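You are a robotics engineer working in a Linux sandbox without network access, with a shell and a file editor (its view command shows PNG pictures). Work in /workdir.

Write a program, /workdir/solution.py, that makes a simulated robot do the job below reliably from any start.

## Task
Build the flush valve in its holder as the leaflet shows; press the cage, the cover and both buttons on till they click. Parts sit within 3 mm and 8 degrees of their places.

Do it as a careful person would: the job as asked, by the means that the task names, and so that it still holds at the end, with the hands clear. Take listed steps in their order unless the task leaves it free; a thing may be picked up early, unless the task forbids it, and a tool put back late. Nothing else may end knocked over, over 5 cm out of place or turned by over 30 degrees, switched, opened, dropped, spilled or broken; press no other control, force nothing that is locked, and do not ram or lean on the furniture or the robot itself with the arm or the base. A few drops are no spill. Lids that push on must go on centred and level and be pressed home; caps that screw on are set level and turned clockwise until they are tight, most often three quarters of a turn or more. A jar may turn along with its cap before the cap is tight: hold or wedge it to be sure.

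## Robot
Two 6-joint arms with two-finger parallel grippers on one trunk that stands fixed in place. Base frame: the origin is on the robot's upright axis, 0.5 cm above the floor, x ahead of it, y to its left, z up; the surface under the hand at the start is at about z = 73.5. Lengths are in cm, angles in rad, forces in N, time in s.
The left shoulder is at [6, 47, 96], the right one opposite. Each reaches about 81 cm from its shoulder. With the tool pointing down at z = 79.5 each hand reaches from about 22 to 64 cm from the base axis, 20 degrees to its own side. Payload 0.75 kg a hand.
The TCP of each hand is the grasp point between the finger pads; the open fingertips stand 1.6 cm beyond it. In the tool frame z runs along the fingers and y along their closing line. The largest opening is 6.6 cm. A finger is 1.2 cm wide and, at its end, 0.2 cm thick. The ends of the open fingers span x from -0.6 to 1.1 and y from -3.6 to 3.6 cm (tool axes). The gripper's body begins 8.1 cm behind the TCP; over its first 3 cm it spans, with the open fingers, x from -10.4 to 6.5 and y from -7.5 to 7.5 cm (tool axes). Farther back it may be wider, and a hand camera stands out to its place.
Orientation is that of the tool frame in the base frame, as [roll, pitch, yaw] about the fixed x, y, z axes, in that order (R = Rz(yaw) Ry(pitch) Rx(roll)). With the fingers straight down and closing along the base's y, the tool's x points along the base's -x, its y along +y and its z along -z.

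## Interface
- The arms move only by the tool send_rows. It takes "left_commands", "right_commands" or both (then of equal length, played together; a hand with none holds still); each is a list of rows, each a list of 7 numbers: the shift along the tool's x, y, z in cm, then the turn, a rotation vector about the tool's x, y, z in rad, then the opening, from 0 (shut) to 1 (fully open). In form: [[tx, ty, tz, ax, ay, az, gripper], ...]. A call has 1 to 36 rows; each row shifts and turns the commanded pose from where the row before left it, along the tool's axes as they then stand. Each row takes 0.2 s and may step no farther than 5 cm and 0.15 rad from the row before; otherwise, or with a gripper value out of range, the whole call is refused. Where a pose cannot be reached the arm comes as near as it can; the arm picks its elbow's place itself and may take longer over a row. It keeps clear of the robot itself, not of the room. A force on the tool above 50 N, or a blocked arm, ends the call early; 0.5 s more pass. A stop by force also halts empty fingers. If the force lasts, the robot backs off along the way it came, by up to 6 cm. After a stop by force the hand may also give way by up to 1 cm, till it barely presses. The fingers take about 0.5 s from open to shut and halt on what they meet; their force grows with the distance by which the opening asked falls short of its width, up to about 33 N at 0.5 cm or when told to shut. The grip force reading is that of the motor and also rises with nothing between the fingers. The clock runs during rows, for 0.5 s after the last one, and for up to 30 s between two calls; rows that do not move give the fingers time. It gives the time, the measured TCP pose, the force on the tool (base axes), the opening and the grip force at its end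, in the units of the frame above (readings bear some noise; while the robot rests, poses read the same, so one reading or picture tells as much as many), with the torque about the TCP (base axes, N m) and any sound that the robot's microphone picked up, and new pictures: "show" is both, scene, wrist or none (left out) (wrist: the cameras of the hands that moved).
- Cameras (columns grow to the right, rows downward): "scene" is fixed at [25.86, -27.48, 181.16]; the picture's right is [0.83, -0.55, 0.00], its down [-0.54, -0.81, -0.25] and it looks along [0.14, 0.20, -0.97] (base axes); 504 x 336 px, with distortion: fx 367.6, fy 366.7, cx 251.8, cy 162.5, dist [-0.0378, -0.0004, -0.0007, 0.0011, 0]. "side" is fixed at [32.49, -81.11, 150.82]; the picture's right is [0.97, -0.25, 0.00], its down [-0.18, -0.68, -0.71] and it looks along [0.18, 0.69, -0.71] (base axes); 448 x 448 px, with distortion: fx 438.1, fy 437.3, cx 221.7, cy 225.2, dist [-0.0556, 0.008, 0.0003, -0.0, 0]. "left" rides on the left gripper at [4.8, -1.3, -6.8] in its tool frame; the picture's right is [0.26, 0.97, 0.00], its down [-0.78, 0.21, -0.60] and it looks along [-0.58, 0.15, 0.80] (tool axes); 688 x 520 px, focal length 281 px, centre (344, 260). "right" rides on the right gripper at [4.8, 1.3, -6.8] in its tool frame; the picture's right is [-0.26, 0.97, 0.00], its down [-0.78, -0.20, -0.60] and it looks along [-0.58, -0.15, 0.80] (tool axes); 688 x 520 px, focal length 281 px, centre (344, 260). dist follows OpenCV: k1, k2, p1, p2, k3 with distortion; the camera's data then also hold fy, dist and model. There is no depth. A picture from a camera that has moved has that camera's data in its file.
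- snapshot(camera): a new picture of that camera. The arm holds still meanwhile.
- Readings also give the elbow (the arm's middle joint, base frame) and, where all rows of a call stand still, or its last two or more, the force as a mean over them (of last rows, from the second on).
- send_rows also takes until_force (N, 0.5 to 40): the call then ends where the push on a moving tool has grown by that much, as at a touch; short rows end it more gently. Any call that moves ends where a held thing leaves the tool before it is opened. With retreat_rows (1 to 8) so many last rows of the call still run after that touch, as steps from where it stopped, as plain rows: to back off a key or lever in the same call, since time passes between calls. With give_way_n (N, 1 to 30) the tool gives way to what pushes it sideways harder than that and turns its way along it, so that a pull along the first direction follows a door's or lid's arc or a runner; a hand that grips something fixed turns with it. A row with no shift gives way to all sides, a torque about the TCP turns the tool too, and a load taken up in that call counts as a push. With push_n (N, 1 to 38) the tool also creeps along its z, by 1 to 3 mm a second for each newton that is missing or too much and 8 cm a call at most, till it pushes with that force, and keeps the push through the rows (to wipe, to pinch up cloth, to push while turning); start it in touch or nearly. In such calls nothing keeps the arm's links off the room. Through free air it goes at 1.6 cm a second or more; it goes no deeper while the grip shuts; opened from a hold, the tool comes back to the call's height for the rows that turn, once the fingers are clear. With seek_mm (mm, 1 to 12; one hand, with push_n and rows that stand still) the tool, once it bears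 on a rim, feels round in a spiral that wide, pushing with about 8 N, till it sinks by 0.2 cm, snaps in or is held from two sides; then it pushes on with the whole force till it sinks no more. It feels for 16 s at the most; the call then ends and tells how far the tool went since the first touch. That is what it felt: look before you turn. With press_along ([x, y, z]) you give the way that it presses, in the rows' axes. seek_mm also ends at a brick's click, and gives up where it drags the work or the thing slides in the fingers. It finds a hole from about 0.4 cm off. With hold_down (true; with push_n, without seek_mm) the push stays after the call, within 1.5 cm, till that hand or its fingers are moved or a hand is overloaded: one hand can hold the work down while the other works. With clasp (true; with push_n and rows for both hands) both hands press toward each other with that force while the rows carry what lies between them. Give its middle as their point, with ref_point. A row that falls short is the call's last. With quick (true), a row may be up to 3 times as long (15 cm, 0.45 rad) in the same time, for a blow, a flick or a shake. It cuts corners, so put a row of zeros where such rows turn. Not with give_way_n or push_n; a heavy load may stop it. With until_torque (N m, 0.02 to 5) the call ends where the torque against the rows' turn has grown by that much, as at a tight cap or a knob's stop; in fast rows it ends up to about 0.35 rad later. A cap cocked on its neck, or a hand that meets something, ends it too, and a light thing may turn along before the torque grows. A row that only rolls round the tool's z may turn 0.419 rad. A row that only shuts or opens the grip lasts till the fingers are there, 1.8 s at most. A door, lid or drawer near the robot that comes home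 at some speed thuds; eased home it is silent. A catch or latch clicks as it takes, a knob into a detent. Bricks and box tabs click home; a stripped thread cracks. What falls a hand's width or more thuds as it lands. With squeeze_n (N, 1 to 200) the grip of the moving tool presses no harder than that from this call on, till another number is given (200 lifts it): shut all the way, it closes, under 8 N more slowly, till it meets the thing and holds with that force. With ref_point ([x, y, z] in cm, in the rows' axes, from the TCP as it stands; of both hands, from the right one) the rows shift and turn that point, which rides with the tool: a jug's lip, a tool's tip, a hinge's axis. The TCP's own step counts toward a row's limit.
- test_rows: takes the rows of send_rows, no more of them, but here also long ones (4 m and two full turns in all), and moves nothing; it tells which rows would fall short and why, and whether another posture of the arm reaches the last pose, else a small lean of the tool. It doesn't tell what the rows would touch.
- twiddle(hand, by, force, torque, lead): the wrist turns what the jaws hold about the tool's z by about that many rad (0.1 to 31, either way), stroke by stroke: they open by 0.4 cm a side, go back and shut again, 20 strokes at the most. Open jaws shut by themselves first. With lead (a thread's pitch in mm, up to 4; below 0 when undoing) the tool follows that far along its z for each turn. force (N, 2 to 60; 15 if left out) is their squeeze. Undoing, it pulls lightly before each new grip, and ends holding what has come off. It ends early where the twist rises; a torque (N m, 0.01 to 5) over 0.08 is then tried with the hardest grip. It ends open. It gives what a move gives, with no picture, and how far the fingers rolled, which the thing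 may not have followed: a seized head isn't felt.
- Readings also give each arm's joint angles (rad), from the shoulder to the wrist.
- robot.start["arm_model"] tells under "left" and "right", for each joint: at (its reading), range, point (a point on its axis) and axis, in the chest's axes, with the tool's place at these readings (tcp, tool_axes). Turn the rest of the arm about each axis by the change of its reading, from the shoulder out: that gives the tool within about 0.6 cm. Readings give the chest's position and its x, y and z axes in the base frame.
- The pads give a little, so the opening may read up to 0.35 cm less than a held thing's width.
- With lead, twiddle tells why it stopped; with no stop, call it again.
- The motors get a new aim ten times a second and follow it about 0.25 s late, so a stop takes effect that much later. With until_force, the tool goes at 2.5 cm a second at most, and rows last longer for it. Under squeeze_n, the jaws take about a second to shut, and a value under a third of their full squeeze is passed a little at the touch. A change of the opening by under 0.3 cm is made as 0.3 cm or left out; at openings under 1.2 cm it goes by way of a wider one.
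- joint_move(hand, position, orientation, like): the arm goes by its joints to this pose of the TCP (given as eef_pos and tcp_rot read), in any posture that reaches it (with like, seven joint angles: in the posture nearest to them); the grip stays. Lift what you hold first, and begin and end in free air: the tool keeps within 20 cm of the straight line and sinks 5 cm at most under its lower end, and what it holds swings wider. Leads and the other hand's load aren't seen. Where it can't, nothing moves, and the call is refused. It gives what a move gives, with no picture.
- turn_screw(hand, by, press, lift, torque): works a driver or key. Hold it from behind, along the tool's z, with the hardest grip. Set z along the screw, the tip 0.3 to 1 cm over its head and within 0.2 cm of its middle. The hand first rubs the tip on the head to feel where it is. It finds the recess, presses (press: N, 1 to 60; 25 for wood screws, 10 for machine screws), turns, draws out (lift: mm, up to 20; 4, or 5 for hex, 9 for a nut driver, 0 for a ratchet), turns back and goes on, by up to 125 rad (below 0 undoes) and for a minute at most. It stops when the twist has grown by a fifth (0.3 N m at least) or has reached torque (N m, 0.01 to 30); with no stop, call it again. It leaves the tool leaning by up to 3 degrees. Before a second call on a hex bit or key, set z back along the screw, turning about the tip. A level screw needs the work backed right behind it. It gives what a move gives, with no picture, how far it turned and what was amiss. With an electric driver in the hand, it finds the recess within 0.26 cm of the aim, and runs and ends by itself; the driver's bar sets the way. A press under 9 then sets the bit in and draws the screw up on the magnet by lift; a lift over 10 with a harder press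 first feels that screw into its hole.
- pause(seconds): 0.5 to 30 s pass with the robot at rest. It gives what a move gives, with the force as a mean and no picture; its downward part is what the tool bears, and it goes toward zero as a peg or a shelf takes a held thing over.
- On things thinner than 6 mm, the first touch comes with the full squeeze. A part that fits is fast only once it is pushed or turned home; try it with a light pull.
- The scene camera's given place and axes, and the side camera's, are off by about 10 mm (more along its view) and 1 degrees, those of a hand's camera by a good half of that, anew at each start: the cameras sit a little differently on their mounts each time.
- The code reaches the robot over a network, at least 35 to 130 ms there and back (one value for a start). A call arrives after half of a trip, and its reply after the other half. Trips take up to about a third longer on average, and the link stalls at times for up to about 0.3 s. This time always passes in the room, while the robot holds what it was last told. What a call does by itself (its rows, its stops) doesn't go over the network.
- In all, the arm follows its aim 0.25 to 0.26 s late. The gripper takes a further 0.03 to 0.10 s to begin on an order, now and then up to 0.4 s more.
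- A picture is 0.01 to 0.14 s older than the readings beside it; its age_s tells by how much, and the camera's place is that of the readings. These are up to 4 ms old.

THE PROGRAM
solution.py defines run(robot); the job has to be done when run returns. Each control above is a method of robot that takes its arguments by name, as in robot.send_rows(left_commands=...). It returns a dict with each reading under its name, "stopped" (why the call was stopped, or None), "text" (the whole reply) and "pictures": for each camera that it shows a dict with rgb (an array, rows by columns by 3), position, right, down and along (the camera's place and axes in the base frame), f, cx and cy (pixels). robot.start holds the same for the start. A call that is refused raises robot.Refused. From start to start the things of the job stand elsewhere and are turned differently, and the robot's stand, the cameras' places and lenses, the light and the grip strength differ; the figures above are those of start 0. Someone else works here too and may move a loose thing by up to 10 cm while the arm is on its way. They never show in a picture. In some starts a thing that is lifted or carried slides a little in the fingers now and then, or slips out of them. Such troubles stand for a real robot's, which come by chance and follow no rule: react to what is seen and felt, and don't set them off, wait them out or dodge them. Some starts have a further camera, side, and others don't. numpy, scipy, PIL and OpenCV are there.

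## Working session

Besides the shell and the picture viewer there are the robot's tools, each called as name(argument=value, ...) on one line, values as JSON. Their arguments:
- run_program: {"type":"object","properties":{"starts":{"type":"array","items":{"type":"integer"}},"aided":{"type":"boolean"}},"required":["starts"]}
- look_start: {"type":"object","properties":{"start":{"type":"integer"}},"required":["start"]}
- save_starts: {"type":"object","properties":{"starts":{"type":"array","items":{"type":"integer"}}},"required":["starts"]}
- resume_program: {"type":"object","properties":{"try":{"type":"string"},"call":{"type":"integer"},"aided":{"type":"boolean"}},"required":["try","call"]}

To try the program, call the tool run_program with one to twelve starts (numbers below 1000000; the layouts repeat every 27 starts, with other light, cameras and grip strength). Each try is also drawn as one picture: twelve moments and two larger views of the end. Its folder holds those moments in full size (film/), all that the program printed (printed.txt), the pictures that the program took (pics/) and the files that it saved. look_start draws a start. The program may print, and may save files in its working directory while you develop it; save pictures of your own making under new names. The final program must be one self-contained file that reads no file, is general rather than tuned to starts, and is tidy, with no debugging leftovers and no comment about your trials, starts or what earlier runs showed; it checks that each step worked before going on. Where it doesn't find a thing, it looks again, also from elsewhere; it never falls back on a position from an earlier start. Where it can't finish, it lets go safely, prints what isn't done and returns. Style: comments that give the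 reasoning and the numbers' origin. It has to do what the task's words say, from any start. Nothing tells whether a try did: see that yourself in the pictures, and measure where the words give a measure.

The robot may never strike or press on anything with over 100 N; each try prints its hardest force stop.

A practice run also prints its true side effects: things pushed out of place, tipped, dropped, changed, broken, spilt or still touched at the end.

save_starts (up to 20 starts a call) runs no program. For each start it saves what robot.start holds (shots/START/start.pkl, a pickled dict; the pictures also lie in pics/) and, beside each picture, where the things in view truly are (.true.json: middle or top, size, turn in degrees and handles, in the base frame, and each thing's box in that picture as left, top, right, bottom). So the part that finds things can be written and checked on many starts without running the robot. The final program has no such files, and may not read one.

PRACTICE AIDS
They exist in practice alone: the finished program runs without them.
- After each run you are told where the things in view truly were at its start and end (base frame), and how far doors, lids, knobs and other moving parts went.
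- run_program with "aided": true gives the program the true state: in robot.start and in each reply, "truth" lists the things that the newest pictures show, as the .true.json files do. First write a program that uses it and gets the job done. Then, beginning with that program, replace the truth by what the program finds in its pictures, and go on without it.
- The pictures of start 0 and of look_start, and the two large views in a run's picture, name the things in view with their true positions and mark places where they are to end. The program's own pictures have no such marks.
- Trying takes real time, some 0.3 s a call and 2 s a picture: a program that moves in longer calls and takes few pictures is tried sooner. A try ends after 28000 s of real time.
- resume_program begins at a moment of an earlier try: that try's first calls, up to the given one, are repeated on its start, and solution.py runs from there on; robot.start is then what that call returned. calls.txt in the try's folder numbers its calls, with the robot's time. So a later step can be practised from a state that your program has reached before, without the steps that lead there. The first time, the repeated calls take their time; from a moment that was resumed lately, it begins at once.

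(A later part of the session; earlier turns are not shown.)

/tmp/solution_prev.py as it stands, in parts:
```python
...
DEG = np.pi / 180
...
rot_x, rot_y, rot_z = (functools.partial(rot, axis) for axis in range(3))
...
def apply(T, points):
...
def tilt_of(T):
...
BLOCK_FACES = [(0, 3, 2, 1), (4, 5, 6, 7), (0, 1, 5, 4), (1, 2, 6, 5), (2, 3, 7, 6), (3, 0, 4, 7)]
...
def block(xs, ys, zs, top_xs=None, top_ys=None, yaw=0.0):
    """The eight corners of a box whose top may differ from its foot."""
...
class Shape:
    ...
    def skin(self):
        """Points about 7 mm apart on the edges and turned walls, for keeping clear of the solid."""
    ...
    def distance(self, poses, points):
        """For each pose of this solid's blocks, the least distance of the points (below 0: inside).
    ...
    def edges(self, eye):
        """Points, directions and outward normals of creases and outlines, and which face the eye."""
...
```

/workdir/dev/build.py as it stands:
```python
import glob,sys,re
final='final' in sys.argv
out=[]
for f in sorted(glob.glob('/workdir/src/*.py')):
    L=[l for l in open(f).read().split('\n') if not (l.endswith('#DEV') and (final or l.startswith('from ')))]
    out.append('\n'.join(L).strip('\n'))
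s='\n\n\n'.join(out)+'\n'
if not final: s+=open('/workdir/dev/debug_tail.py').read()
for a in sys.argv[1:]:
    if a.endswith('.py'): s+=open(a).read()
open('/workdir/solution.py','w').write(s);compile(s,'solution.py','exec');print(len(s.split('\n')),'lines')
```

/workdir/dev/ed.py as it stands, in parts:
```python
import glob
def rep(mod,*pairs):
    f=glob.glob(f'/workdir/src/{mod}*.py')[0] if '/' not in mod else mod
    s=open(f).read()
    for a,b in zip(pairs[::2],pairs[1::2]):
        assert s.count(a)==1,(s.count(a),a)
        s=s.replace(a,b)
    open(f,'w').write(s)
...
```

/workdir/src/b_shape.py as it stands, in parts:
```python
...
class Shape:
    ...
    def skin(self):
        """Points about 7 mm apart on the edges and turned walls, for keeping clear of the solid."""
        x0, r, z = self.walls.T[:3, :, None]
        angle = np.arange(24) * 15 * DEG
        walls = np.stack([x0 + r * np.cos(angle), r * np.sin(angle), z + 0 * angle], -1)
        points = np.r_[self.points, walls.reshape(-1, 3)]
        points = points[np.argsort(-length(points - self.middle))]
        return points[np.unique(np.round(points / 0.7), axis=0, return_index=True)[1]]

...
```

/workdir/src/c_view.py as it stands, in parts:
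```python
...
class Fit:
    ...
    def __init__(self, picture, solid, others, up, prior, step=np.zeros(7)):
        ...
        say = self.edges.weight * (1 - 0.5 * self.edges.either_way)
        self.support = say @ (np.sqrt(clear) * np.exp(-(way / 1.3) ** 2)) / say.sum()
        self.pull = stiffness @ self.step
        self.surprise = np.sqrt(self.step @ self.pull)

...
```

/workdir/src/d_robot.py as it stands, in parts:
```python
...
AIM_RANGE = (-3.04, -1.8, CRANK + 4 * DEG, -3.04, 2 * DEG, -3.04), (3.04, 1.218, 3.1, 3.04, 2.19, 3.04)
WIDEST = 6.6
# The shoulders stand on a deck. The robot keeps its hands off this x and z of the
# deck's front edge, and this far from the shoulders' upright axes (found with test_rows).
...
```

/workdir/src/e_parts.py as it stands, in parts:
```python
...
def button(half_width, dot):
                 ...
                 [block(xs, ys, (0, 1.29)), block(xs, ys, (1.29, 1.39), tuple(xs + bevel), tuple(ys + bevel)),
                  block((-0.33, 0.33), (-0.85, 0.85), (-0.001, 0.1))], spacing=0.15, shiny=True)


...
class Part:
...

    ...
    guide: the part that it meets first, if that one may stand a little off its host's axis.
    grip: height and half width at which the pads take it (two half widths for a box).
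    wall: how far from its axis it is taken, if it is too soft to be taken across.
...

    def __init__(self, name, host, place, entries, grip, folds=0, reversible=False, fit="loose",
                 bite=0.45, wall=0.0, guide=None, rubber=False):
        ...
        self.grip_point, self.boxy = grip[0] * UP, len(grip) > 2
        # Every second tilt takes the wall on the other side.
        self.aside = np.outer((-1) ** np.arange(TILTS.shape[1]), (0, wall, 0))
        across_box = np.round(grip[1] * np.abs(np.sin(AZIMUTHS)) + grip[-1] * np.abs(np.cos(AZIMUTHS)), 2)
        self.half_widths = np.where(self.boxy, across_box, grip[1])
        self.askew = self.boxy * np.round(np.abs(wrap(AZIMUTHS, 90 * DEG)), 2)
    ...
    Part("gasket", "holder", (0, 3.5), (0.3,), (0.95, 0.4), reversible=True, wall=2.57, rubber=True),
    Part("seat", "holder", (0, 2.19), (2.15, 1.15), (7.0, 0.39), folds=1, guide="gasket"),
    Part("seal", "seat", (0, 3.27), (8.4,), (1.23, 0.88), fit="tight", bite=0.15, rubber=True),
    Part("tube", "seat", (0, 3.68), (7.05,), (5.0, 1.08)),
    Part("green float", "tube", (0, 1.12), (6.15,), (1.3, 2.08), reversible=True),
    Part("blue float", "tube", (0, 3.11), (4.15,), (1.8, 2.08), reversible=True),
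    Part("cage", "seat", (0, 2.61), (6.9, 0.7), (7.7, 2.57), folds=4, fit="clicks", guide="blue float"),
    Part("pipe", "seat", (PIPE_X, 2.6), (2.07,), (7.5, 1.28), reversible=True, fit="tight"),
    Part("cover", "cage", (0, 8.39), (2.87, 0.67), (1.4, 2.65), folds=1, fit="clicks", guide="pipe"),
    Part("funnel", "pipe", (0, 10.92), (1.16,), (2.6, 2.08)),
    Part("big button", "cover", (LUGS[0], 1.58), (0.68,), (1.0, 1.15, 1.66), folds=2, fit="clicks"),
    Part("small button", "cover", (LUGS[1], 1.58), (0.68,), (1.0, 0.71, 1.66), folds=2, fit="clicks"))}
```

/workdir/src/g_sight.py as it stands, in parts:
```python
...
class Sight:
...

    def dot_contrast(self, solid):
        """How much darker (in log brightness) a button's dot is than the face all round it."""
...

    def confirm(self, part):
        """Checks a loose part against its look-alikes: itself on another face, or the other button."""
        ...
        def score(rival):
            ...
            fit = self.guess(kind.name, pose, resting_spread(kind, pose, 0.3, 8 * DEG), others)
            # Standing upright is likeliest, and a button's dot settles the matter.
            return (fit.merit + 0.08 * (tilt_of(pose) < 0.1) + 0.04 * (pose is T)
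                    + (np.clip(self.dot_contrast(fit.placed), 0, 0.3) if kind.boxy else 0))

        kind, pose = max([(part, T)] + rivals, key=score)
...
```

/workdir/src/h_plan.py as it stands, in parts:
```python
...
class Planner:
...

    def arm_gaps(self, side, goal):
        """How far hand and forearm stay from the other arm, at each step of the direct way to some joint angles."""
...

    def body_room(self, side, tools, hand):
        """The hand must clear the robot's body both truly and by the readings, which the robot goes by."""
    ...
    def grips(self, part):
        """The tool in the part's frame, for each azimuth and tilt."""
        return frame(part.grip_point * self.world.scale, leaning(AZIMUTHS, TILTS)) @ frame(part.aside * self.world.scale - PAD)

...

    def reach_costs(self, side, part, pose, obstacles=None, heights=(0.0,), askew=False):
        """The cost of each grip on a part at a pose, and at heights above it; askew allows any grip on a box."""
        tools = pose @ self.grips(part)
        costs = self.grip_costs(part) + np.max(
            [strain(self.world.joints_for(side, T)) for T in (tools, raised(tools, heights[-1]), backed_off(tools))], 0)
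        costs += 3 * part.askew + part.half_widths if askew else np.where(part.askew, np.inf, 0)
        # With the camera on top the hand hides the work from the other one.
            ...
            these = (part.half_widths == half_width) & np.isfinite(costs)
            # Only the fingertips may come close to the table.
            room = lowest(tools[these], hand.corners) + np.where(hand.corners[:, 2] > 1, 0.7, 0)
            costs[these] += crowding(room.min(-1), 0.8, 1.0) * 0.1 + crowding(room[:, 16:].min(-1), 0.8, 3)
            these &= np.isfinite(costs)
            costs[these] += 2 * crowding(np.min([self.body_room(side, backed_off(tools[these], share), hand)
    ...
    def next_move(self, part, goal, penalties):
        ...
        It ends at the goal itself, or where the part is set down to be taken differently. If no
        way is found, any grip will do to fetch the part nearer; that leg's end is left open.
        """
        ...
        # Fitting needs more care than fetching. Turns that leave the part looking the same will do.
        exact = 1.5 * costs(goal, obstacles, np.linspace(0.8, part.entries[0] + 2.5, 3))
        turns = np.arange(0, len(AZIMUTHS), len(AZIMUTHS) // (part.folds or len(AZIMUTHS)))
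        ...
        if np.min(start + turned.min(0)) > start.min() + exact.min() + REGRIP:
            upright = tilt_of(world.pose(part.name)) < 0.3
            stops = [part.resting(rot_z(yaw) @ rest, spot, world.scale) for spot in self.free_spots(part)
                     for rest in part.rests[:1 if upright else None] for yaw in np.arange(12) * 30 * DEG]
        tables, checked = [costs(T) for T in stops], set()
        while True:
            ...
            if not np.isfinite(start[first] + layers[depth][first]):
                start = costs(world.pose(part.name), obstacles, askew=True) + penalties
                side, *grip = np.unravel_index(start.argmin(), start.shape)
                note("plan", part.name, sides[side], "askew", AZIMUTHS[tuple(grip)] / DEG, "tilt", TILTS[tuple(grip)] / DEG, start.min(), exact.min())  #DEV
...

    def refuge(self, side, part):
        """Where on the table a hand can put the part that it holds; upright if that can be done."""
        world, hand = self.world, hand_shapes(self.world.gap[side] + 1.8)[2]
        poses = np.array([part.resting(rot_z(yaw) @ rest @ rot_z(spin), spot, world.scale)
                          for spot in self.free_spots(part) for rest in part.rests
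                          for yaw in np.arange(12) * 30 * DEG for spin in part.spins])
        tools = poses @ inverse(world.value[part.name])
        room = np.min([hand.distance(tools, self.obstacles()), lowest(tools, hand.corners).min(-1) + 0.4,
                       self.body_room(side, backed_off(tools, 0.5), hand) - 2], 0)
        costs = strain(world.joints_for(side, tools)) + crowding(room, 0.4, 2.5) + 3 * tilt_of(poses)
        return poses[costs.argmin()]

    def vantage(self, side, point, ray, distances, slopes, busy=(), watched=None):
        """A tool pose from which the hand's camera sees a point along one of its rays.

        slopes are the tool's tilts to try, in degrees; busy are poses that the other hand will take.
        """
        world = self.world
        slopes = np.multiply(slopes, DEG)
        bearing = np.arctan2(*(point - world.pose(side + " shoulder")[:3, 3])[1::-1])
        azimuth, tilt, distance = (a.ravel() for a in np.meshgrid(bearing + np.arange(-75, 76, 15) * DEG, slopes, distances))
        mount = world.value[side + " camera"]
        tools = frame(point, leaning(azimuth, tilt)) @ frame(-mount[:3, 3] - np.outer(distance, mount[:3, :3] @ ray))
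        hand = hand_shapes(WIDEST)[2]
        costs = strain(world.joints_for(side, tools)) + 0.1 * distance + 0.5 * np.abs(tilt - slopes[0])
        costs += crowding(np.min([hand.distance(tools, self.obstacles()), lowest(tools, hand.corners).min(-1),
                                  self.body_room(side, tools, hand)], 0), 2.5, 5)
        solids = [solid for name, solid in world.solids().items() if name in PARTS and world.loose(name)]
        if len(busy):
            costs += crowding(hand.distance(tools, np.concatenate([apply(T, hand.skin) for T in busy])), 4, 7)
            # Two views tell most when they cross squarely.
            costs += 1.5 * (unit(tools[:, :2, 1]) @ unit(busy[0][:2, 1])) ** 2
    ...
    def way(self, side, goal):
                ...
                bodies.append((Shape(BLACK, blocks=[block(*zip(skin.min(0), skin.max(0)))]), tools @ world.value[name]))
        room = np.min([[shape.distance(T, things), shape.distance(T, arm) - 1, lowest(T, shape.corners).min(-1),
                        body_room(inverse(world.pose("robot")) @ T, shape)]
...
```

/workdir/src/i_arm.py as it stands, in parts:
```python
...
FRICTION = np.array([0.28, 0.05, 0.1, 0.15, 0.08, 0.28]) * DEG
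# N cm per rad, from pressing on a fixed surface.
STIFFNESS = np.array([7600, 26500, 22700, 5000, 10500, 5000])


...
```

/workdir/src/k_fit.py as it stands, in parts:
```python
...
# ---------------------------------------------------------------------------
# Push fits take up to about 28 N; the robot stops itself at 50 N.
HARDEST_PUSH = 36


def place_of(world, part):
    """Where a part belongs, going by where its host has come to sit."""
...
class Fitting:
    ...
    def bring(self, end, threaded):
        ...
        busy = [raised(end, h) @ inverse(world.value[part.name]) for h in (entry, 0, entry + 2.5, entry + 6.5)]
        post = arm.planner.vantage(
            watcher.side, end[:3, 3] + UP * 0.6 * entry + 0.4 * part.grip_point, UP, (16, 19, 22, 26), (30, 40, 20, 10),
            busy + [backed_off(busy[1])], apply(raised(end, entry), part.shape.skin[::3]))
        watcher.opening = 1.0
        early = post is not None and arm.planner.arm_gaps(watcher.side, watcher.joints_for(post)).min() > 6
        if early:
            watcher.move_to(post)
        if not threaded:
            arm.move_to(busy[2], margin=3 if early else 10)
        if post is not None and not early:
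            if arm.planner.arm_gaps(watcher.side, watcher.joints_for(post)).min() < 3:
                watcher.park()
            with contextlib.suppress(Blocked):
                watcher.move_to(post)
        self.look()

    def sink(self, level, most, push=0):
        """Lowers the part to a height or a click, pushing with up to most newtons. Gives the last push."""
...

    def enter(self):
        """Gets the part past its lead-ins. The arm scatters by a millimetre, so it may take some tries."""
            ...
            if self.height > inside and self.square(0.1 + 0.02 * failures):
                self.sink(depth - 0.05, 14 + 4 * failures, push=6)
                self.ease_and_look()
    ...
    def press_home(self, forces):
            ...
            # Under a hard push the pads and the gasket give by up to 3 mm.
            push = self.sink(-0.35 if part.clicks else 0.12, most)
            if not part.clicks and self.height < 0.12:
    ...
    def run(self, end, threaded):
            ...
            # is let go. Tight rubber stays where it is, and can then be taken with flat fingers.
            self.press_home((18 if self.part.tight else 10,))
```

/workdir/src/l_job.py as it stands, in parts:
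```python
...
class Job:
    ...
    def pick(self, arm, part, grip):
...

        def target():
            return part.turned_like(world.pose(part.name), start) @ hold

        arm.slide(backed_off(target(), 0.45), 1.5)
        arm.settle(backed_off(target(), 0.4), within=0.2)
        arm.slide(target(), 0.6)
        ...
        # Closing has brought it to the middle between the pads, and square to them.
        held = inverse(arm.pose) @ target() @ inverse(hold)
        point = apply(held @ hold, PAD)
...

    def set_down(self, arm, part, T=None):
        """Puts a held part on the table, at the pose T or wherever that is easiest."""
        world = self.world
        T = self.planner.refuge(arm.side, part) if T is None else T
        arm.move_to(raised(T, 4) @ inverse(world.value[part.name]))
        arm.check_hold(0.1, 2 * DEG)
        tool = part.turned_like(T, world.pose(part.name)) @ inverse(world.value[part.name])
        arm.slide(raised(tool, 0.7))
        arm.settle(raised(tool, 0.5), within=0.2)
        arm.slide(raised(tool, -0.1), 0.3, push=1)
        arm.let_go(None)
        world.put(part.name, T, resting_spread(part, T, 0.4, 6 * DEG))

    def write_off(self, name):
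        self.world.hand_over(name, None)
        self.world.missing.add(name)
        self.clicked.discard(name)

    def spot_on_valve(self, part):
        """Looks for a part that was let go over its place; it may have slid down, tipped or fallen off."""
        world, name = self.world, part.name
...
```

View /tmp/a.png

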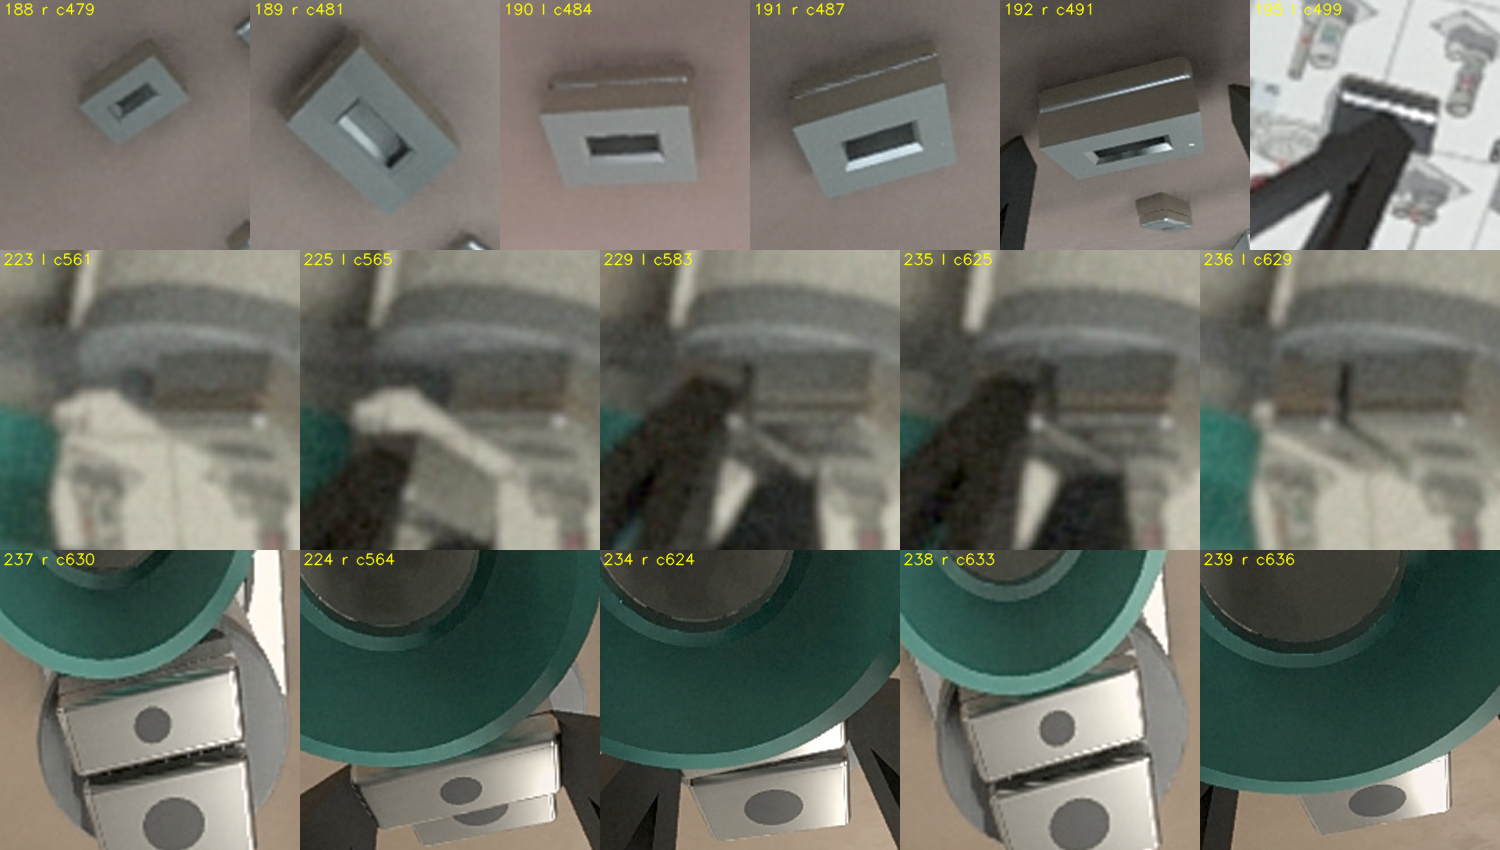

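```bash
cd /workdir && cat > /tmp/t.py <<'E'
from u import *
d,S,C=load_run('020_start91');ims=[]
for n in (190,191,192):
    s=S[n];w=world_of(s);pic=picture_of(d,s);T=w.seen_from(s['camera'],'big button')[0]
    x,y=np.meshgrid(np.arange(-150,151)/100,np.arange(-200,201)/100)
    px=pic.project(apply(T,np.stack([x,y,0*x+1.39],-1).reshape(-1,3)*w.scale)).reshape(*x.shape,2).astype(np.float32)
    im=cv2.remap(pic.rgb,px,None,cv2.INTER_CUBIC)
    for a,b in ((115,166),(33,85)): cv2.rectangle(im,(150-a,200-b),(150+a,200+b),(255,255,0),1)
    ims.append(im)
mont(ims,3)
print([s['n'] for s in S[188:] if s['after']['parent']['big button'] is None and s['sup'].get('big button',(0,0,0))[2]>20])
E
dev/py /tmp/t.py
```

```text
[188, 189, 190, 191, 192, 223, 224, 257, 258, 287, 288, 319, 320, 351, 352, 381, 382]
```

View /tmp/a.png

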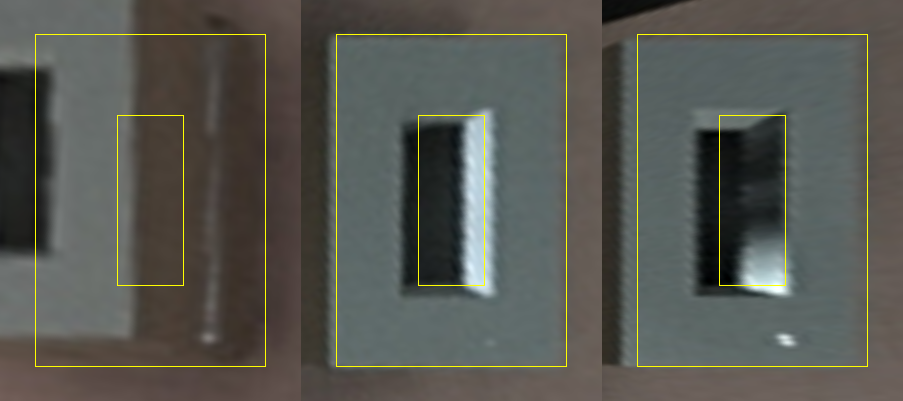

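```bash
cd /workdir && cat > /tmp/e.py <<'E'
from ed import *
rep('e_parts','block((-0.33, 0.33), (-0.85, 0.85), (-0.001, 0.1))','block((-0.46, 0.46), (-0.93, 0.93), (-0.001, 0.1))')
rep('c_view','''        self.support = say @ (np.sqrt(clear) * np.exp(-(way / 1.3) ** 2)) / say.sum()
''','''        self.found = np.sqrt(clear) * np.exp(-(way / 1.3) ** 2)
        self.support = say @ self.found / say.sum()
''')
E
dev/py /tmp/e.py; cat > dev/tmark.py <<'E'
from u import *
rows=[]
for d in sorted(glob.glob('/workdir/runs/020_*'))+sorted(glob.glob('/workdir/runs/017_start3[4589]')):
    S,C=pickle.load(open(d+'/log.pkl','rb'))
    for name in ('big button','small button'):
        cand=[s for s in S[20:] if name in s['after']['value'] and s['after']['parent'][name] is None and s['sup'].get(name,(0,0,0))[2]>25 and name not in s['after']['missing']]
        cand.sort(key=lambda s:-s['sup'][name][2])
        inv=lambda s:d.endswith('91') and name[0]=='b' and s['n']>=188
        for s in [s for s in cand if inv(s)]+[s for s in cand if not inv(s)][:5]:
            w=world_of(s);w.cov*=0.2;g=Sight(w,picture_of(d,s),s['camera'].split()[0]);part=PARTS[name];T=w.pose(name)
            o=[inv(s),s['sup'][name][2]]
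            for R in (np.eye(3),rot_y(np.pi)):
                P=part.resting(rot_z(np.arctan2(T[1,0],T[0,0]))@R,apply(T,part.shape.middle*w.scale),w.scale)
                f=g.guess(name,P,resting_spread(part,P,0.3,8*DEG),g.solids({name}|w.missing))
                if not f.support: o+=[0,0,0];continue
                z=f.edges.local[:,2];m=(z>1.42)|(z<0)
                o+=[f.merit,f.found[m].mean() if m.any() else 0,g.dot_contrast(f.placed)]
            rows.append(o+[s['n'],int(d.split('start')[1]),name[0]=='b'])
A=np.array(rows,float);np.save('/tmp/mark.npy',A)
print('inverted: amount, up merit mark dot | inv merit mark');print(A[A[:,0]==1][:,1:7])
U=A[A[:,0]==0];k=(U[:,2]+.5*U[:,3]+U[:,4].clip(0,.3))-(U[:,5]+.5*U[:,6]);print(len(U),'upright, worst');print(np.c_[U[:,1:7],U[:,8:],k][np.argsort(k)[:10]]);print(np.percentile(U[:,1:7],(10,50,90),axis=0))
E
dev/py dev/tmark.py
```

```text
inverted: amount, up merit mark dot | inv merit mark
[[213.31   0.68   0.32  -0.64   0.7    0.8 ]
 [213.2    0.7    0.27   0.37   0.85   0.89]
 [212.61   0.69   0.26   0.36   0.85   0.9 ]
 [211.32   0.71   0.34   0.29   0.85   0.9 ]
 [211.11   0.7    0.32   0.25   0.85   0.9 ]
 [210.62   0.73   0.4    0.33   0.85   0.9 ]
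 [210.56   0.71   0.4    0.21   0.85   0.9 ]
 [187.2    0.64   0.3   -0.07   0.78   0.84]
 [186.53   0.63   0.28  -0.     0.78   0.89]
 [186.37   0.64   0.29  -0.05   0.78   0.9 ]
 [186.33   0.63   0.26   0.04   0.77   0.9 ]
 [186.13   0.65   0.32  -0.05   0.77   0.89]
 [185.52   0.64   0.28  -0.08   0.78   0.89]
 [185.36   0.63   0.26  -0.05   0.77   0.89]
 [153.81   0.71   0.34  -0.17   0.74   0.73]
 [149.77   0.62   0.43  -0.35   0.72   0.46]]
160 upright, worst
[[154.97   0.37   0.35  -0.21   0.48   0.29  55.    81.     1.    -0.09]
 [155.22   0.35   0.28  -0.17   0.44   0.28  85.    81.     1.    -0.09]
 [212.87   0.5    0.28  -0.28   0.46   0.4  199.    92.     0.    -0.03]
 [122.28   0.35   0.2   -0.02   0.32   0.32  30.    94.     1.    -0.03]
 [165.21   0.44   0.32  -0.19   0.47   0.26  46.    81.     1.     0.  ]
 [115.66   0.61   0.59   0.     0.7    0.23 115.    83.     1.     0.09]
 [228.59   0.46   0.56   0.92   0.56   0.69  42.    87.     0.     0.14]
 [136.03   0.79   0.65   0.     0.66   0.59 174.    91.     0.     0.17]
 [122.17   0.82   0.9   -1.69   0.74   0.39  46.    94.     1.     0.33]
 [227.79   0.45   0.55   0.93   0.44   0.5   34.    87.     0.     0.34]]
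[[121.53   0.62   0.65   0.42   0.48   0.21]
 [197.69   0.75   0.93   0.65   0.65   0.33]
 [234.85   0.83   0.98   0.85   0.76   0.48]]
```

```bash
cd /workdir && cat > /tmp/t.py <<'E'
from u import *
ims=[]
for run,n,name in (('020_start81',55,'big button'),('020_start92',199,'small button'),('020_start94',30,'big button'),('020_start87',42,'small button'),('020_start94',46,'big button'),('020_start83',115,'big button')):
    d,S,C=load_run(run);s=S[n];w=world_of(s);pic=picture_of(d,s)
    ims.append(label(overlay(pic.rgb,[s['pix'][name][::2]],250,25),f"{run[-2:]} {n} tilt{tilt_of(w.pose(name))/DEG:.0f}"))
mont(ims,6)
E
dev/py /tmp/t.py
```

```text
(no output)
```

View /tmp/a.png

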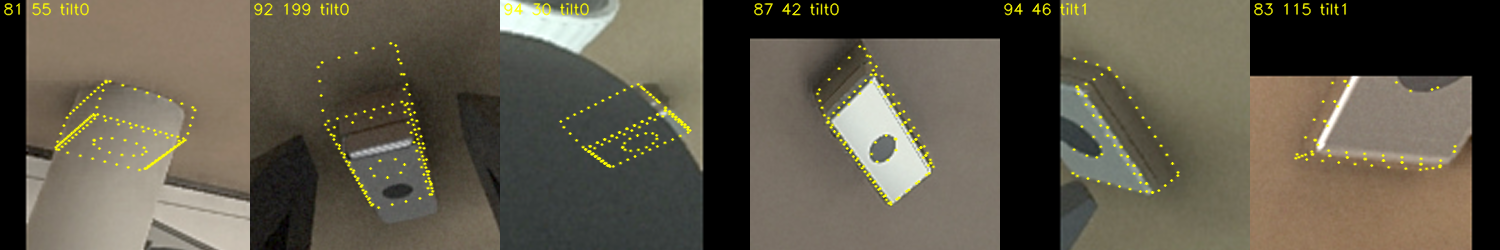

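```bash
cd /workdir && cp -r src bak/src_020 && cat > /tmp/e.py <<'E'
from ed import *
rep('b_shape','''        """Points about 7 mm apart on the edges and turned walls, for keeping clear of the solid."""
''','''        """Points on the edges, the turned walls and the blocks' faces, for keeping clear of the solid."""
''','''        points = np.r_[self.points, walls.reshape(-1, 3)]
''','''        faces = [np.linspace(*np.linspace((a, d), (b, c), int(length(b - a) / 1.5) + 2, axis=1),
                             int(length(d - a) / 1.5) + 2)[1:-1, 1:-1]
                 for a, b, c, d in self.corners.reshape(-1, 8, 3)[:, BLOCK_FACES].reshape(-1, 4, 3)]
        points = np.concatenate([p.reshape(-1, 3) for p in (self.points, walls, *faces)])
''','''        points = points[np.argsort(''','''        # Of the points in each 7 mm cube, the outermost is kept.
        points = points[np.argsort(''')
rep('i_arm','''# N cm per rad, from pressing on a fixed surface.
STIFFNESS = np.array([7600, 26500, 22700, 5000, 10500, 5000])
''','')
rep('d_robot','''WIDEST = 6.6
''','''# How hard each joint pulls toward its aim, in N cm per rad (from pressing on a fixed surface).
STIFFNESS = np.array([7600, 26500, 22700, 5000, 10500, 5000])
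# Push fits take up to about 28 N; the robot stops itself at 50 N.
HARDEST_PUSH = 36
WIDEST = 6.6
''')
rep('k_fit','''# Push fits take up to about 28 N; the robot stops itself at 50 N.
HARDEST_PUSH = 36


''','')
between('e_parts','    grip: height and half width at which','    wall:','''    grips: heights and half widths at which the pads take it from its head's side and from its foot's.
    half_length: a box's half width along y.
''')
between('e_parts','    def __init__(self, name, host','        # Every second tilt','''    def __init__(self, name, host, place, entries, *grips, folds=0, reversible=False, fit="loose",
                 bite=0.45, wall=0.0, half_length=0.0, guide=None, rubber=False):
        self.name, self.shape, self.host, self.entries = name, SHAPES[name], host, entries
        self.place = np.array([place[0], 0.0, place[1]])
        heights, half_widths = (np.where(np.abs(TILTS) < 92 * DEG, *ends) for ends in zip(grips[0], grips[-1]))
        self.grip_points, self.boxy = np.multiply.outer(heights, UP), half_length > 0
''')
rep('e_parts','''np.round(grip[1] * np.abs(np.sin(AZIMUTHS)) + grip[-1] * np.abs(np.cos(AZIMUTHS)), 2)
        self.half_widths = np.where(self.boxy, across_box, grip[1])''','''np.round(half_widths * np.abs(np.sin(AZIMUTHS)) + half_length * np.abs(np.cos(AZIMUTHS)), 2)
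        self.half_widths = across_box if self.boxy else half_widths''',
'(7.0, 0.39), folds','(7.0, 0.39), (0.9, 2.08), folds',
'(1.23, 0.88), fit','(1.23, 0.88), (0.1, 2.07), fit',
'(5.0, 1.08))','(5.0, 1.08), (0.55, 1.98))',
'(7.7, 2.57), folds','(7.7, 2.57), (0.7, 2.57), folds',
'(1.4, 2.65), folds','(1.4, 2.65), (1.0, 2.65), folds',
'(2.6, 2.08))','(2.6, 2.08), (0.6, 1.56))',
'(1.0, 1.15, 1.66), folds=2','(1.0, 1.15), (0.45, 1.15), half_length=1.66, folds=2',
'(1.0, 0.71, 1.66), folds=2','(1.0, 0.71), (0.45, 0.71), half_length=1.66, folds=2')
rep('h_plan','frame(part.grip_point * self.world.scale','frame(part.grip_points * self.world.scale',
'''    def reach_costs(self, side, part, pose, obstacles=None, heights=(0.0,), askew=False):
        """The cost of each grip on a part at a pose, and at heights above it; askew allows any grip on a box."""
        tools = pose @ self.grips(part)
        costs = self.grip_costs(part) + np.max(
            [strain(self.world.joints_for(side, T)) for T in (tools, raised(tools, heights[-1]), backed_off(tools))], 0)
''','''    def reach_costs(self, side, part, pose, obstacles=None, heights=(0.0,), push=0, askew=False):
        """The cost of each grip on a part at a pose, and at heights above it.

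        push is a force that the joints must have room to aim for; askew allows any grip on a box.
        """
        tools = pose @ self.grips(part)
        q = [self.world.joints_for(side, T) for T in (tools, raised(tools, heights[-1]), backed_off(tools))]
        costs = self.grip_costs(part) + np.max(strain(np.array(q)), 0)
        costs += crowding(HIGHEST[1] - (q[0] - push * levers(q[0]) / STIFFNESS)[..., 1], 2 * DEG, 6 * DEG) if push else 0
''','''            # Only the fingertips may come close to the table.
            room = lowest(tools[these], hand.corners) + np.where(hand.corners[:, 2] > 1, 0.7, 0)
            costs[these] += crowding(room.min(-1), 0.8, 1.0) * 0.1 + crowding(room[:, 16:].min(-1), 0.8, 3)
''','''            # Only the fingertips may come close to the table; the grip is then taken a little higher.
            room, tips = lowest(tools[these], hand.corners), hand.corners[:, 2] > 1
            costs[these] += 0.3 * crowding(room[:, tips].min(-1), -0.1, 0.3) + crowding(room[:, ~tips].min(-1), 0.8, 3)
''','''np.linspace(0.8, part.entries[0] + 2.5, 3))''','''np.linspace(0.8, part.entries[0] + 2.5, 3), HARDEST_PUSH * part.tight)''',
'''        way is found, any grip will do to fetch the part nearer; that leg's end is left open.''',
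'''        way is found, it is fetched nearer and turned toward upright; that leg's end is left open.''',
'''                start = costs(world.pose(part.name), obstacles, askew=True) + penalties
''','''                # Near the table the tool tilts 45 degrees either way; the rest of a grip's tilt stays with the part.
                start = costs(world.pose(part.name), obstacles, askew=True) + penalties
                start += 15 * np.maximum(np.abs(TILTS - 5 * DEG) - 45 * DEG, 0)
''')
between('h_plan','    def refuge(self, side, part):','    def vantage(','''    def refuge(self, side, part):
        """Where over the table a hand can let go of its part, so that it comes to rest as upright as can be."""
        world, hand = self.world, hand_shapes(self.world.gap[side] + 1.8)[2]
        grip, leans = inverse(world.value[part.name]), np.arange(-180, 180, 2.5) * DEG
        # The part leans round the pads' closing line.
        turns = rot_y(leans) @ rot_z(np.arctan2(grip[0, 1], grip[1, 1]))
        poses = np.array([part.resting(R, np.zeros(2), world.scale) for R in turns])
        # Let go, it tips on as long as that lowers its centre of mass; 5 degrees are kept in hand.
        level = lowest(poses, part.shape.skin.mean(0)[None] * world.scale)[:, 0]
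        ends = np.arange(len(leans))
        for _ in leans:
            ends = (ends + np.argmin([level.take(ends + k, mode="wrap") for k in (-1, 0, 1)], 0) - 1) % len(leans)
        tilt = np.max([np.roll(np.abs(leans[ends]), k) for k in (-2, 0, 2)], 0)
        drop = np.maximum(0.9 - lowest(poses @ grip, hand.corners[hand.corners[:, 2] < 1]).min(-1), 0)
        drop = np.maximum(drop, 0.1 - lowest(poses @ grip, hand.corners).min(-1))
        fall = drop + level - level[ends]
        costs = np.where((drop < 2) & (fall < 5), 3 * tilt + 0.7 * fall + 0.3 * np.abs(leans), np.inf)
        best = np.argsort(costs)[:np.isfinite(costs).sum()]
        places = np.array([frame((*spot, 0), rot_z(yaw)) for spot in self.free_spots(part) for yaw in np.arange(24) * 15 * DEG])
        for k in best:
            options = places @ raised(poses[k], drop[k])
            tools = options @ grip
            room = np.minimum(hand.distance(tools, self.obstacles()), self.body_room(side, backed_off(tools, 0.5), hand) - 2)
            effort = strain(world.joints_for(side, tools)) + crowding(room, 0.4, 2.5)
            if effort.min() < 2:
                return options[effort.argmin()]
        return None

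''')
rep('h_plan','''            costs += crowding(hand.distance(tools, np.concatenate([apply(T, hand.skin) for T in busy])), 4, 7)
''','''            other = np.concatenate([apply(T, shape.skin) for shape, poses in self.bodies(
                OTHER[side], world.joints_for(OTHER[side], np.array(busy))) for T in poses])
            free = np.isfinite(costs)
            costs[free] += crowding(self.arm_room(side, world.joints_for(side, tools[free]), other), 4, 7)
''')
between('h_plan','    def arm_gaps(self, side, goal):','    def body_room(','''    def bodies(self, side, q):
        """The shapes of hand and forearm, each with its poses at a stack of joint angles."""
        links = [self.world.pose(side + " shoulder") @ F for F in joint_frames(q + self.world.value[side + " offsets"])]
        return (hand_shapes(WIDEST)[2], links[5]), (LINK, links[2])

    def arm_room(self, side, q, points):
        return np.min([shape.distance(poses, points) for shape, poses in self.bodies(side, q)], 0)

    def arm_gaps(self, side, goal):
        """How far an arm stays from the other one, at each step of the direct way to some joint angles."""
        return self.arm_room(side, np.linspace(self.world.joints[side], goal, 15), self.arm_points(OTHER[side]))

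''')
rep('h_plan','shape.distance(T, arm) - 1,','shape.distance(T, arm) - 2,')
between('k_fit','''        post = arm.planner.vantage(''','''    def sink(''','''        post = arm.planner.vantage(
            watcher.side, end[:3, 3] + UP * (0.6 * entry + 0.3 * part.shape.height), UP, (16, 19, 22, 26), (30, 40, 20, 10),
            busy + [backed_off(busy[1])], apply(raised(end, entry), part.shape.skin[::3]))
        watcher.opening = 1.0
        early = post is not None and arm.planner.arm_gaps(watcher.side, watcher.joints_for(post)).min() > 6
        if early:
            watcher.move_to(post)
        if not threaded:
            arm.move_to(busy[2], margin=3 if early else 10)
        if post is not None and not early:
            if arm.planner.arm_gaps(watcher.side, watcher.joints_for(post)).min() < 3:
                watcher.park()
            with contextlib.suppress(Blocked):
                watcher.move_to(post)
        self.look()

''')
between('k_fit','    def sink(self','    def enter(','''    def sink(self, level, most, push=0, stride=0.8):
        """Lowers the part to a height or a click, pushing with up to most newtons. Gives the last push."""
        arm = self.arm
        for _ in range(50):
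            before = self.height
            if before < level or self.clicked:
                break
            step = np.clip(before - max(level - 0.15, -0.1), 0.15, stride)
            arm.slide(self.tool_for(before - step), 0.4, push=push)
            note("sink", round(push), self.error / np.repeat([.1, DEG], 3), arm.reply[arm.side + "_force"], arm.gap)  #DEV
            lag = step - (before - self.height)
            stuck = lag > 0.7 * step
            if stuck and push >= most:
                break
            # An arm that lags bears down with about 6 N a cm, but also sideways; so its lag is
            # turned into a straight push for the next step, and slow going is met with short steps.
            push = np.clip(push + 6 * (lag - 0.05) + 3 * stuck, 0, most)
            stride = np.clip(2 * (step - lag), 0.2, 0.8)
        return push

''')
rep('k_fit','14 + 4 * failures, push=6)','14 + 4 * failures, push=6, stride=0.2)',
'''push = self.sink(-0.35 if part.clicks else 0.12, most)''','''push = self.sink(-0.35 if part.clicks else 0.12, most, stride=0.25 if part.tight else 0.8)''',
'(18 if self.part.tight else 10,)','(14 if self.part.tight else 10,)')
between('g_sight','    def dot_contrast(','    def confirm(','''    def mark_score(self, fit):
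        """How plainly a button shows the mark of the face that should be in view: its dot or its pocket."""
        shape, T, scale = fit.placed
        height = fit.edges.local[:, 2]
        mark = (height == shape.height) | (height < 0)
        score = 0.5 * (fit.found[mark].mean() - 0.5) if fit.support and mark.any() else 0
        # The dot is mostly 0.4 to 0.9 darker, in log brightness, than the face all round it.
        rim = shape.points[shape.points[:, 2] == shape.height] * scale
        pixels = self.picture.project(np.array([apply(T, rim * (r, r, 1)) for r in (0.5, 1.45)]))
        inner, outer = np.log(cv2.remap(self.picture.rgb, pixels.astype(np.float32), None, cv2.INTER_LINEAR).mean(-1) + 8)
        return score + (T[:3, 2] @ unit(T[:3, 3]) < -0.3) * np.clip(np.percentile(outer - inner, 10) - 0.25, 0, 0.25)

''')
rep('g_sight','''            # Standing upright is likeliest, and a button's dot settles the matter.
            return (fit.merit + 0.08 * (tilt_of(pose) < 0.1) + 0.04 * (pose is T)
                    + (np.clip(self.dot_contrast(fit.placed), 0, 0.3) if kind.boxy else 0))
''','''            # Standing upright is likeliest, and a button's mark settles the matter.
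            return fit.merit + 0.06 * (tilt_of(pose) < 0.1) + 0.04 * (pose is T) + (self.mark_score(fit) if kind.boxy else 0)
''')
between('l_job','''        def target():''','''        arm.slide(backed_off(target(), 0.45)''','''        def target():
            tool = part.turned_like(world.pose(part.name), start) @ hold
            return raised(tool, max(0.15 - lowest(tool, hand_shapes(arm.gap)[0].corners).min(), 0))

''')
rep('l_job','held = inverse(arm.pose) @ target() @ inverse(hold)','held = inverse(arm.pose) @ part.turned_like(world.pose(part.name), start)')
between('l_job','    def set_down(','    def write_off(','''    def set_down(self, arm, part, T=None):
        """Puts a held part on the table, at the pose T or wherever it is left most upright."""
        world = self.world
        T = self.planner.refuge(arm.side, part) if T is None else T
        if T is None:
            raise Setback("there is no room to put it down")
        arm.move_to(raised(T, 4) @ inverse(world.value[part.name]))
        arm.check_hold(0.1, 2 * DEG)
        tool = part.turned_like(T, world.pose(part.name)) @ inverse(world.value[part.name])
        arm.slide(raised(tool, 0.7))
        arm.settle(raised(tool, 0.5), within=0.2)
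        arm.slide(raised(tool, -0.1), 0.3, push=1)
        arm.let_go(None)
        if min(length(rest[2] - R[2]) for rest in part.rests for R in T[:3, :3] @ rot_z(part.spins)) > 0.15:
            # It was let go leaning, and has tipped onto one face or another.
            return self.write_off(part.name)
        T = part.resting(T[:3, :3], apply(T, part.shape.middle * world.scale), world.scale)
        world.put(part.name, T, resting_spread(part, T, 0.4, 6 * DEG))

''')
E
dev/py /tmp/e.py; cat > dev/tright.py <<'E'
from u import *
import a_math,h_plan,l_job
from l_job import *
h_plan.note=lambda *a:None
d,S,C=load_run('020_start82');rng=np.random.default_rng(int(sys.argv[1]))
names=sys.argv[2:] or list(PARTS)[1:]
for name in names:
    part=PARTS[name];n=next(s['n'] for s in S if s['after']['parent'].get(name) in SHOULDER)-3
    pl=planner_of(S,n);w=pl.world;o=[]
    for rest in part.rests[1:]:
      for rep in range(3):
        while True:
            spot=np.r_[rng.uniform(33,62),rng.uniform(-30,30)]
            if length(pl.obstacles((name,))[:,:2]-spot).min()>part.shape.radius+1.5: break
        T=part.resting(rot_z(rng.uniform(0,6.3))@rest,spot,w.scale);tr=[f"{tilt_of(T)/DEG:.0f}"];t=time.time()
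        for k in range(6):
            w.put(name,T,np.eye(6)*1e-4)
            m=pl.next_move(part,place_of(w,part),0)
            if m is None: tr.append('NONE');break
            if m.final: tr.append(f"F{TILTS[m.grip]/DEG:.0f}");break
            if m.end is None:
                w.put(name,inverse(pl.grips(part)[m.grip]),np.eye(6)*1e-4,m.side);R=pl.refuge(m.side,part)
                if R is None: tr.append('NOREF');break
                com=part.shape.skin.mean(0);Q=R[:3,:3];ax=R[:3,:3]@pl.grips(part)[m.grip][:3,1]
                lv=lambda Q:(Q@com)[2]-(part.shape.points@Q[2]).min()
                for _ in range(400): Q=min([Q]+[turn(rot_z(a)[0]*.01)@Q for a in np.arange(16)*np.pi/8+np.arctan2(ax[1],ax[0])],key=lv)
                T=part.resting(Q,R[:3,3],w.scale);tr.append(f"t{TILTS[m.grip]/DEG:.0f}:{tilt_of(R)/DEG:.0f}+{lowest(R,part.shape.points*w.scale).min():.1f}>{tilt_of(T)/DEG:.0f}")
            else: T=m.end;tr.append(f"s{tilt_of(T)/DEG:.0f}")
        o.append(' '.join(tr)+f" ({time.time()-t:.0f}s)")
    print(name,' | '.join(o),flush=True)
E
(dev/py dev/tright.py 0 gasket seat seal tube "green float" cage > /tmp/r1 2>&1 &  dev/py dev/tright.py 0 pipe cover funnel "big button" "small button" > /tmp/r2 2>&1; wait; cat /tmp/r1 /tmp/r2)
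```

```text
gasket 90 F50 (0s) | 90 NONE (0s) | 90 F45 (0s)
seat 106 s68 F50 (30s) | 106 s90 F80 (29s) | 106 s68 F50 (29s) | 106 F80 (0s) | 106 F75 (0s) | 106 F-70 (28s) | 68 s37 F35 (30s) | 68 F70 (0s) | 68 F50 (0s) | 68 F60 (0s) | 68 F60 (0s) | 68 F60 (0s) | 25 F35 (0s) | 25 F35 (0s) | 25 F25 (0s) | 37 F25 (0s) | 37 F-40 (0s) | 37 F35 (0s) | 37 F25 (0s) | 37 F30 (0s) | 37 F25 (0s) | 106 s68 F65 (30s) | 106 s68 F60 (31s) | 106 s68 F65 (31s) | 68 s68 F60 (30s) | 68 F30 (0s) | 68 F55 (0s) | 133 s90 F80 (28s) | 133 s90 F80 (29s) | 133 s90 F80 (31s) | 90 F80 (0s) | 90 F80 (0s) | 90 F80 (0s)
seal 180 t140:72+1.8>0 F45 (4s) | 180 t140:72+1.8>0 F45 (4s) | 180 t140:72+1.8>0 F45 (4s)
tube 99 F90 (0s) | 99 F90 (0s) | 99 F90 (0s) | 180 s99 F90 (7s) | 180 s99 F90 (7s) | 180 s99 F90 (7s)
green float 90 F80 (0s) | 90 F80 (0s) | 90 F80 (0s)
cage 90 F70 (0s) | 90 F80 (0s) | 90 F80 (0s) | 90 F55 (0s) | 90 F80 (0s) | 90 F80 (0s) | 90 F80 (0s) | 90 F80 (0s) | 90 F80 (0s) | 90 F90 (0s) | 90 F65 (0s) | 90 F80 (0s) | 180 s180 s90 F80 (22s) | 180 s90 F80 (11s) | 180 s90 F80 (10s)
pipe 90 F85 (0s) | 90 s0 F20 (5s) | 90 F80 (0s)
cover 180 s90 F80 (6s) | 180 s90 F80 (7s) | 180 s90 F80 (7s) | 90 s90 F80 (7s) | 90 NONE (0s) | 90 s90 F80 (7s) | 90 F-75 (0s) | 90 F-75 (0s) | 90 NONE (0s) | 90 s90 F80 (7s) | 90 NONE (0s) | 90 s90 F80 (7s) | 90 F80 (0s) | 90 F80 (0s) | 90 s90 F80 (7s)
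funnel 180 t-125:80+0.0>80 F80 (5s) | 180 t-125:80+0.0>80 F80 (5s) | 180 t-125:80+-0.0>79 F80 (5s) | 79 F80 (0s) | 79 F80 (0s) | 79 F80 (0s)
big button 180 t-130:90+0.0>90 F80 (0s) | 180 s90 F80 (4s) | 180 s90 F80 (5s) | 90 F80 (0s) | 90 t100:48+0.0>0 F35 (0s) | 90 F80 (0s) | 90 F80 (0s) | 90 t60:8+0.1>0 F30 (0s) | 90 F90 (0s)
small button 90 s0 F35 (8s) | 90 s90 F50 (8s) | 90 s90 F50 (8s) | 180 s90 F50 (8s) | 180 s90 F50 (8s) | 180 t-130:90+-0.0>90 F55 (8s) | 90 s90 s0 F35 (16s) | 90 t-50:8+0.0>0 F35 (0s) | 90 s90 s0 F35 (17s) | 109 s90 s0 F35 (17s) | 109 t65:13+0.0>0 F30 (0s) | 109 s90 s0 F35 (17s) | 109 s109 s180 s90 F50 (25s) | 109 s180 s90 F50 (16s) | 109 s180 s90 F50 (16s)
```

```bash
cd /workdir && cat > /tmp/e.py <<'E'
from ed import *
rep('h_plan','''            upright = tilt_of(world.pose(part.name)) < 0.3
            stops = [part.resting(rot_z(yaw) @ rest, spot, world.scale) for spot in self.free_spots(part)
                     for rest in part.rests[:1 if upright else None] for yaw in np.arange(12) * 30 * DEG]
''','''            # It may be set down upright or, if it lies on its side, on that side again.
            T = world.pose(part.name)
            rests = [np.eye(3)] + [T[:3, :3]] * bool(world.loose(part.name) and abs(T[2, 2]) < 0.5)
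            stops = [part.resting(rot_z(yaw) @ rest, spot, world.scale) for spot in self.free_spots(part)
                     for rest in rests for yaw in np.arange(12) * 30 * DEG]
''')
E
dev/py /tmp/e.py; cat > dev/x_drop.py <<'E'


# drops some parts on purpose, in a random attitude, over a free spot
_advance, _bring = Job.advance, Fitting.bring
DROPPED = set()
def bring(self, end, threaded):
    arm, part, world = self.arm, self.part, self.world
    seed = int(abs(arm.robot.start['left_eef_pos'][0] * 1e4 + arm.robot.start['pictures']['left']['rgb'][:9, :9].sum()))
    order = list(np.random.default_rng(seed).permutation(list(PARTS)[1:]))
    if part.name in order[:DROPS] and part.name not in DROPPED and not threaded:
        DROPPED.add(part.name); rng = np.random.default_rng(seed + len(DROPPED))
        spots = arm.planner.free_spots(part); hand = hand_shapes(WIDEST)[2]
        for k in range(3000):
            R = Rotation.random(random_state=rng).as_matrix()
            T = raised(part.resting(R, spots[rng.integers(len(spots))] + (4, 0), world.scale), rng.uniform(3, 9))
            tool = (T @ inverse(world.value[part.name]))[None]
            if R[2, 2] < -0.2 + k / 3000 and strain(world.joints_for(arm.side, tool))[0] < 1.2 and min(lowest(tool, hand.corners).min(), hand.distance(tool, arm.planner.obstacles())[0], arm.planner.body_room(arm.side, backed_off(tool), hand)[0]) > 2.5: break
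        arm.move_to(tool[0]); note('DROP', part.name, tilt_of(T) / DEG, T[:3, 3])
        arm.set_gap(WIDEST); arm.slide(raised(arm.pose, 2)); arm.set_gap(0)
        raise Setback('dropped on purpose')
    _bring(self, end, threaded)
Fitting.bring = bring
DROPS = 4
E
python3 dev/build.py dev/x_drop.py; (dev/py dev/tright.py 1 seal tube cage funnel > /tmp/r1 2>&1 &  dev/py dev/tright.py 1 cover "big button" "small button" > /tmp/r2 2>&1; wait; cat /tmp/r1 /tmp/r2)
```

```text
2241 lines
seal 180 t140:72+1.8>0 F45 (3s) | 180 t140:72+1.8>0 F45 (3s) | 180 t140:72+1.8>0 F45 (3s)
tube 99 F90 (0s) | 99 F90 (0s) | 99 s99 F90 (5s) | 180 t-95:98+0.0>98 F90 (3s) | 180 t-95:98+0.0>98 F90 (4s) | 180 t-95:98+0.0>98 F90 (4s)
cage 90 F80 (0s) | 90 s90 F80 (4s) | 90 F90 (0s) | 90 F80 (0s) | 90 F50 (0s) | 90 F80 (0s) | 90 F80 (0s) | 90 F80 (0s) | 90 F80 (0s) | 90 F80 (0s) | 90 F80 (0s) | 90 F-65 (0s) | 180 t-95:90+0.0>90 F80 (3s) | 180 t-95:90+-0.0>90 F80 (3s) | 180 t-95:90+0.0>90 F80 (3s)
funnel 180 t-125:80+0.0>79 F80 (2s) | 180 t-125:80+0.0>79 F80 (2s) | 180 t-125:80+0.0>79 F80 (2s) | 79 F-90 (0s) | 79 F80 (0s) | 79 F-70 (0s)
cover 180 t-130:68+0.0>0 F35 (2s) | 180 t-130:78+1.0>0 F25 (2s) | 180 t-130:78+1.0>0 F40 (2s) | 90 s0 F40 (2s) | 90 s90 s0 F40 (5s) | 90 NONE (0s) | 90 NONE (0s) | 90 F-75 (2s) | 90 F80 (0s) | 90 s90 F80 (2s) | 90 s90 F80 (2s) | 90 s90 F80 (2s) | 90 s90 F80 (4s) | 90 F80 (0s) | 90 F80 (0s)
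big button 180 t-130:90+0.0>90 F80 (2s) | 180 t140:90+0.0>90 F80 (1s) | 180 t140:90+0.0>90 F80 (1s) | 90 s90 F80 (2s) | 90 F80 (0s) | 90 s90 F80 (2s) | 90 F80 (0s) | 90 F80 (0s) | 90 F80 (0s)
small button 90 F50 (3s) | 90 F50 (0s) | 90 s90 F50 (3s) | 180 t140:90+0.0>90 s90 s0 F35 (7s) | 180 t140:90+0.0>90 s90 s0 F35 (7s) | 180 t-130:90+0.1>90 s90 F50 (4s) | 90 s90 s0 F35 (6s) | 90 s90 s0 F35 (5s) | 90 s90 s0 F35 (5s) | 109 t-60:18+0.0>0 F35 (3s) | 109 t-55:13+0.0>0 s0 F35 (4s) | 109 t70:18+0.0>0 F35 (3s) | 109 t70:18+0.0>0 F30 (3s) | 109 t-65:23+0.0>0 F35 (3s) | 109 t70:18+0.0>0 F30 (3s)
```

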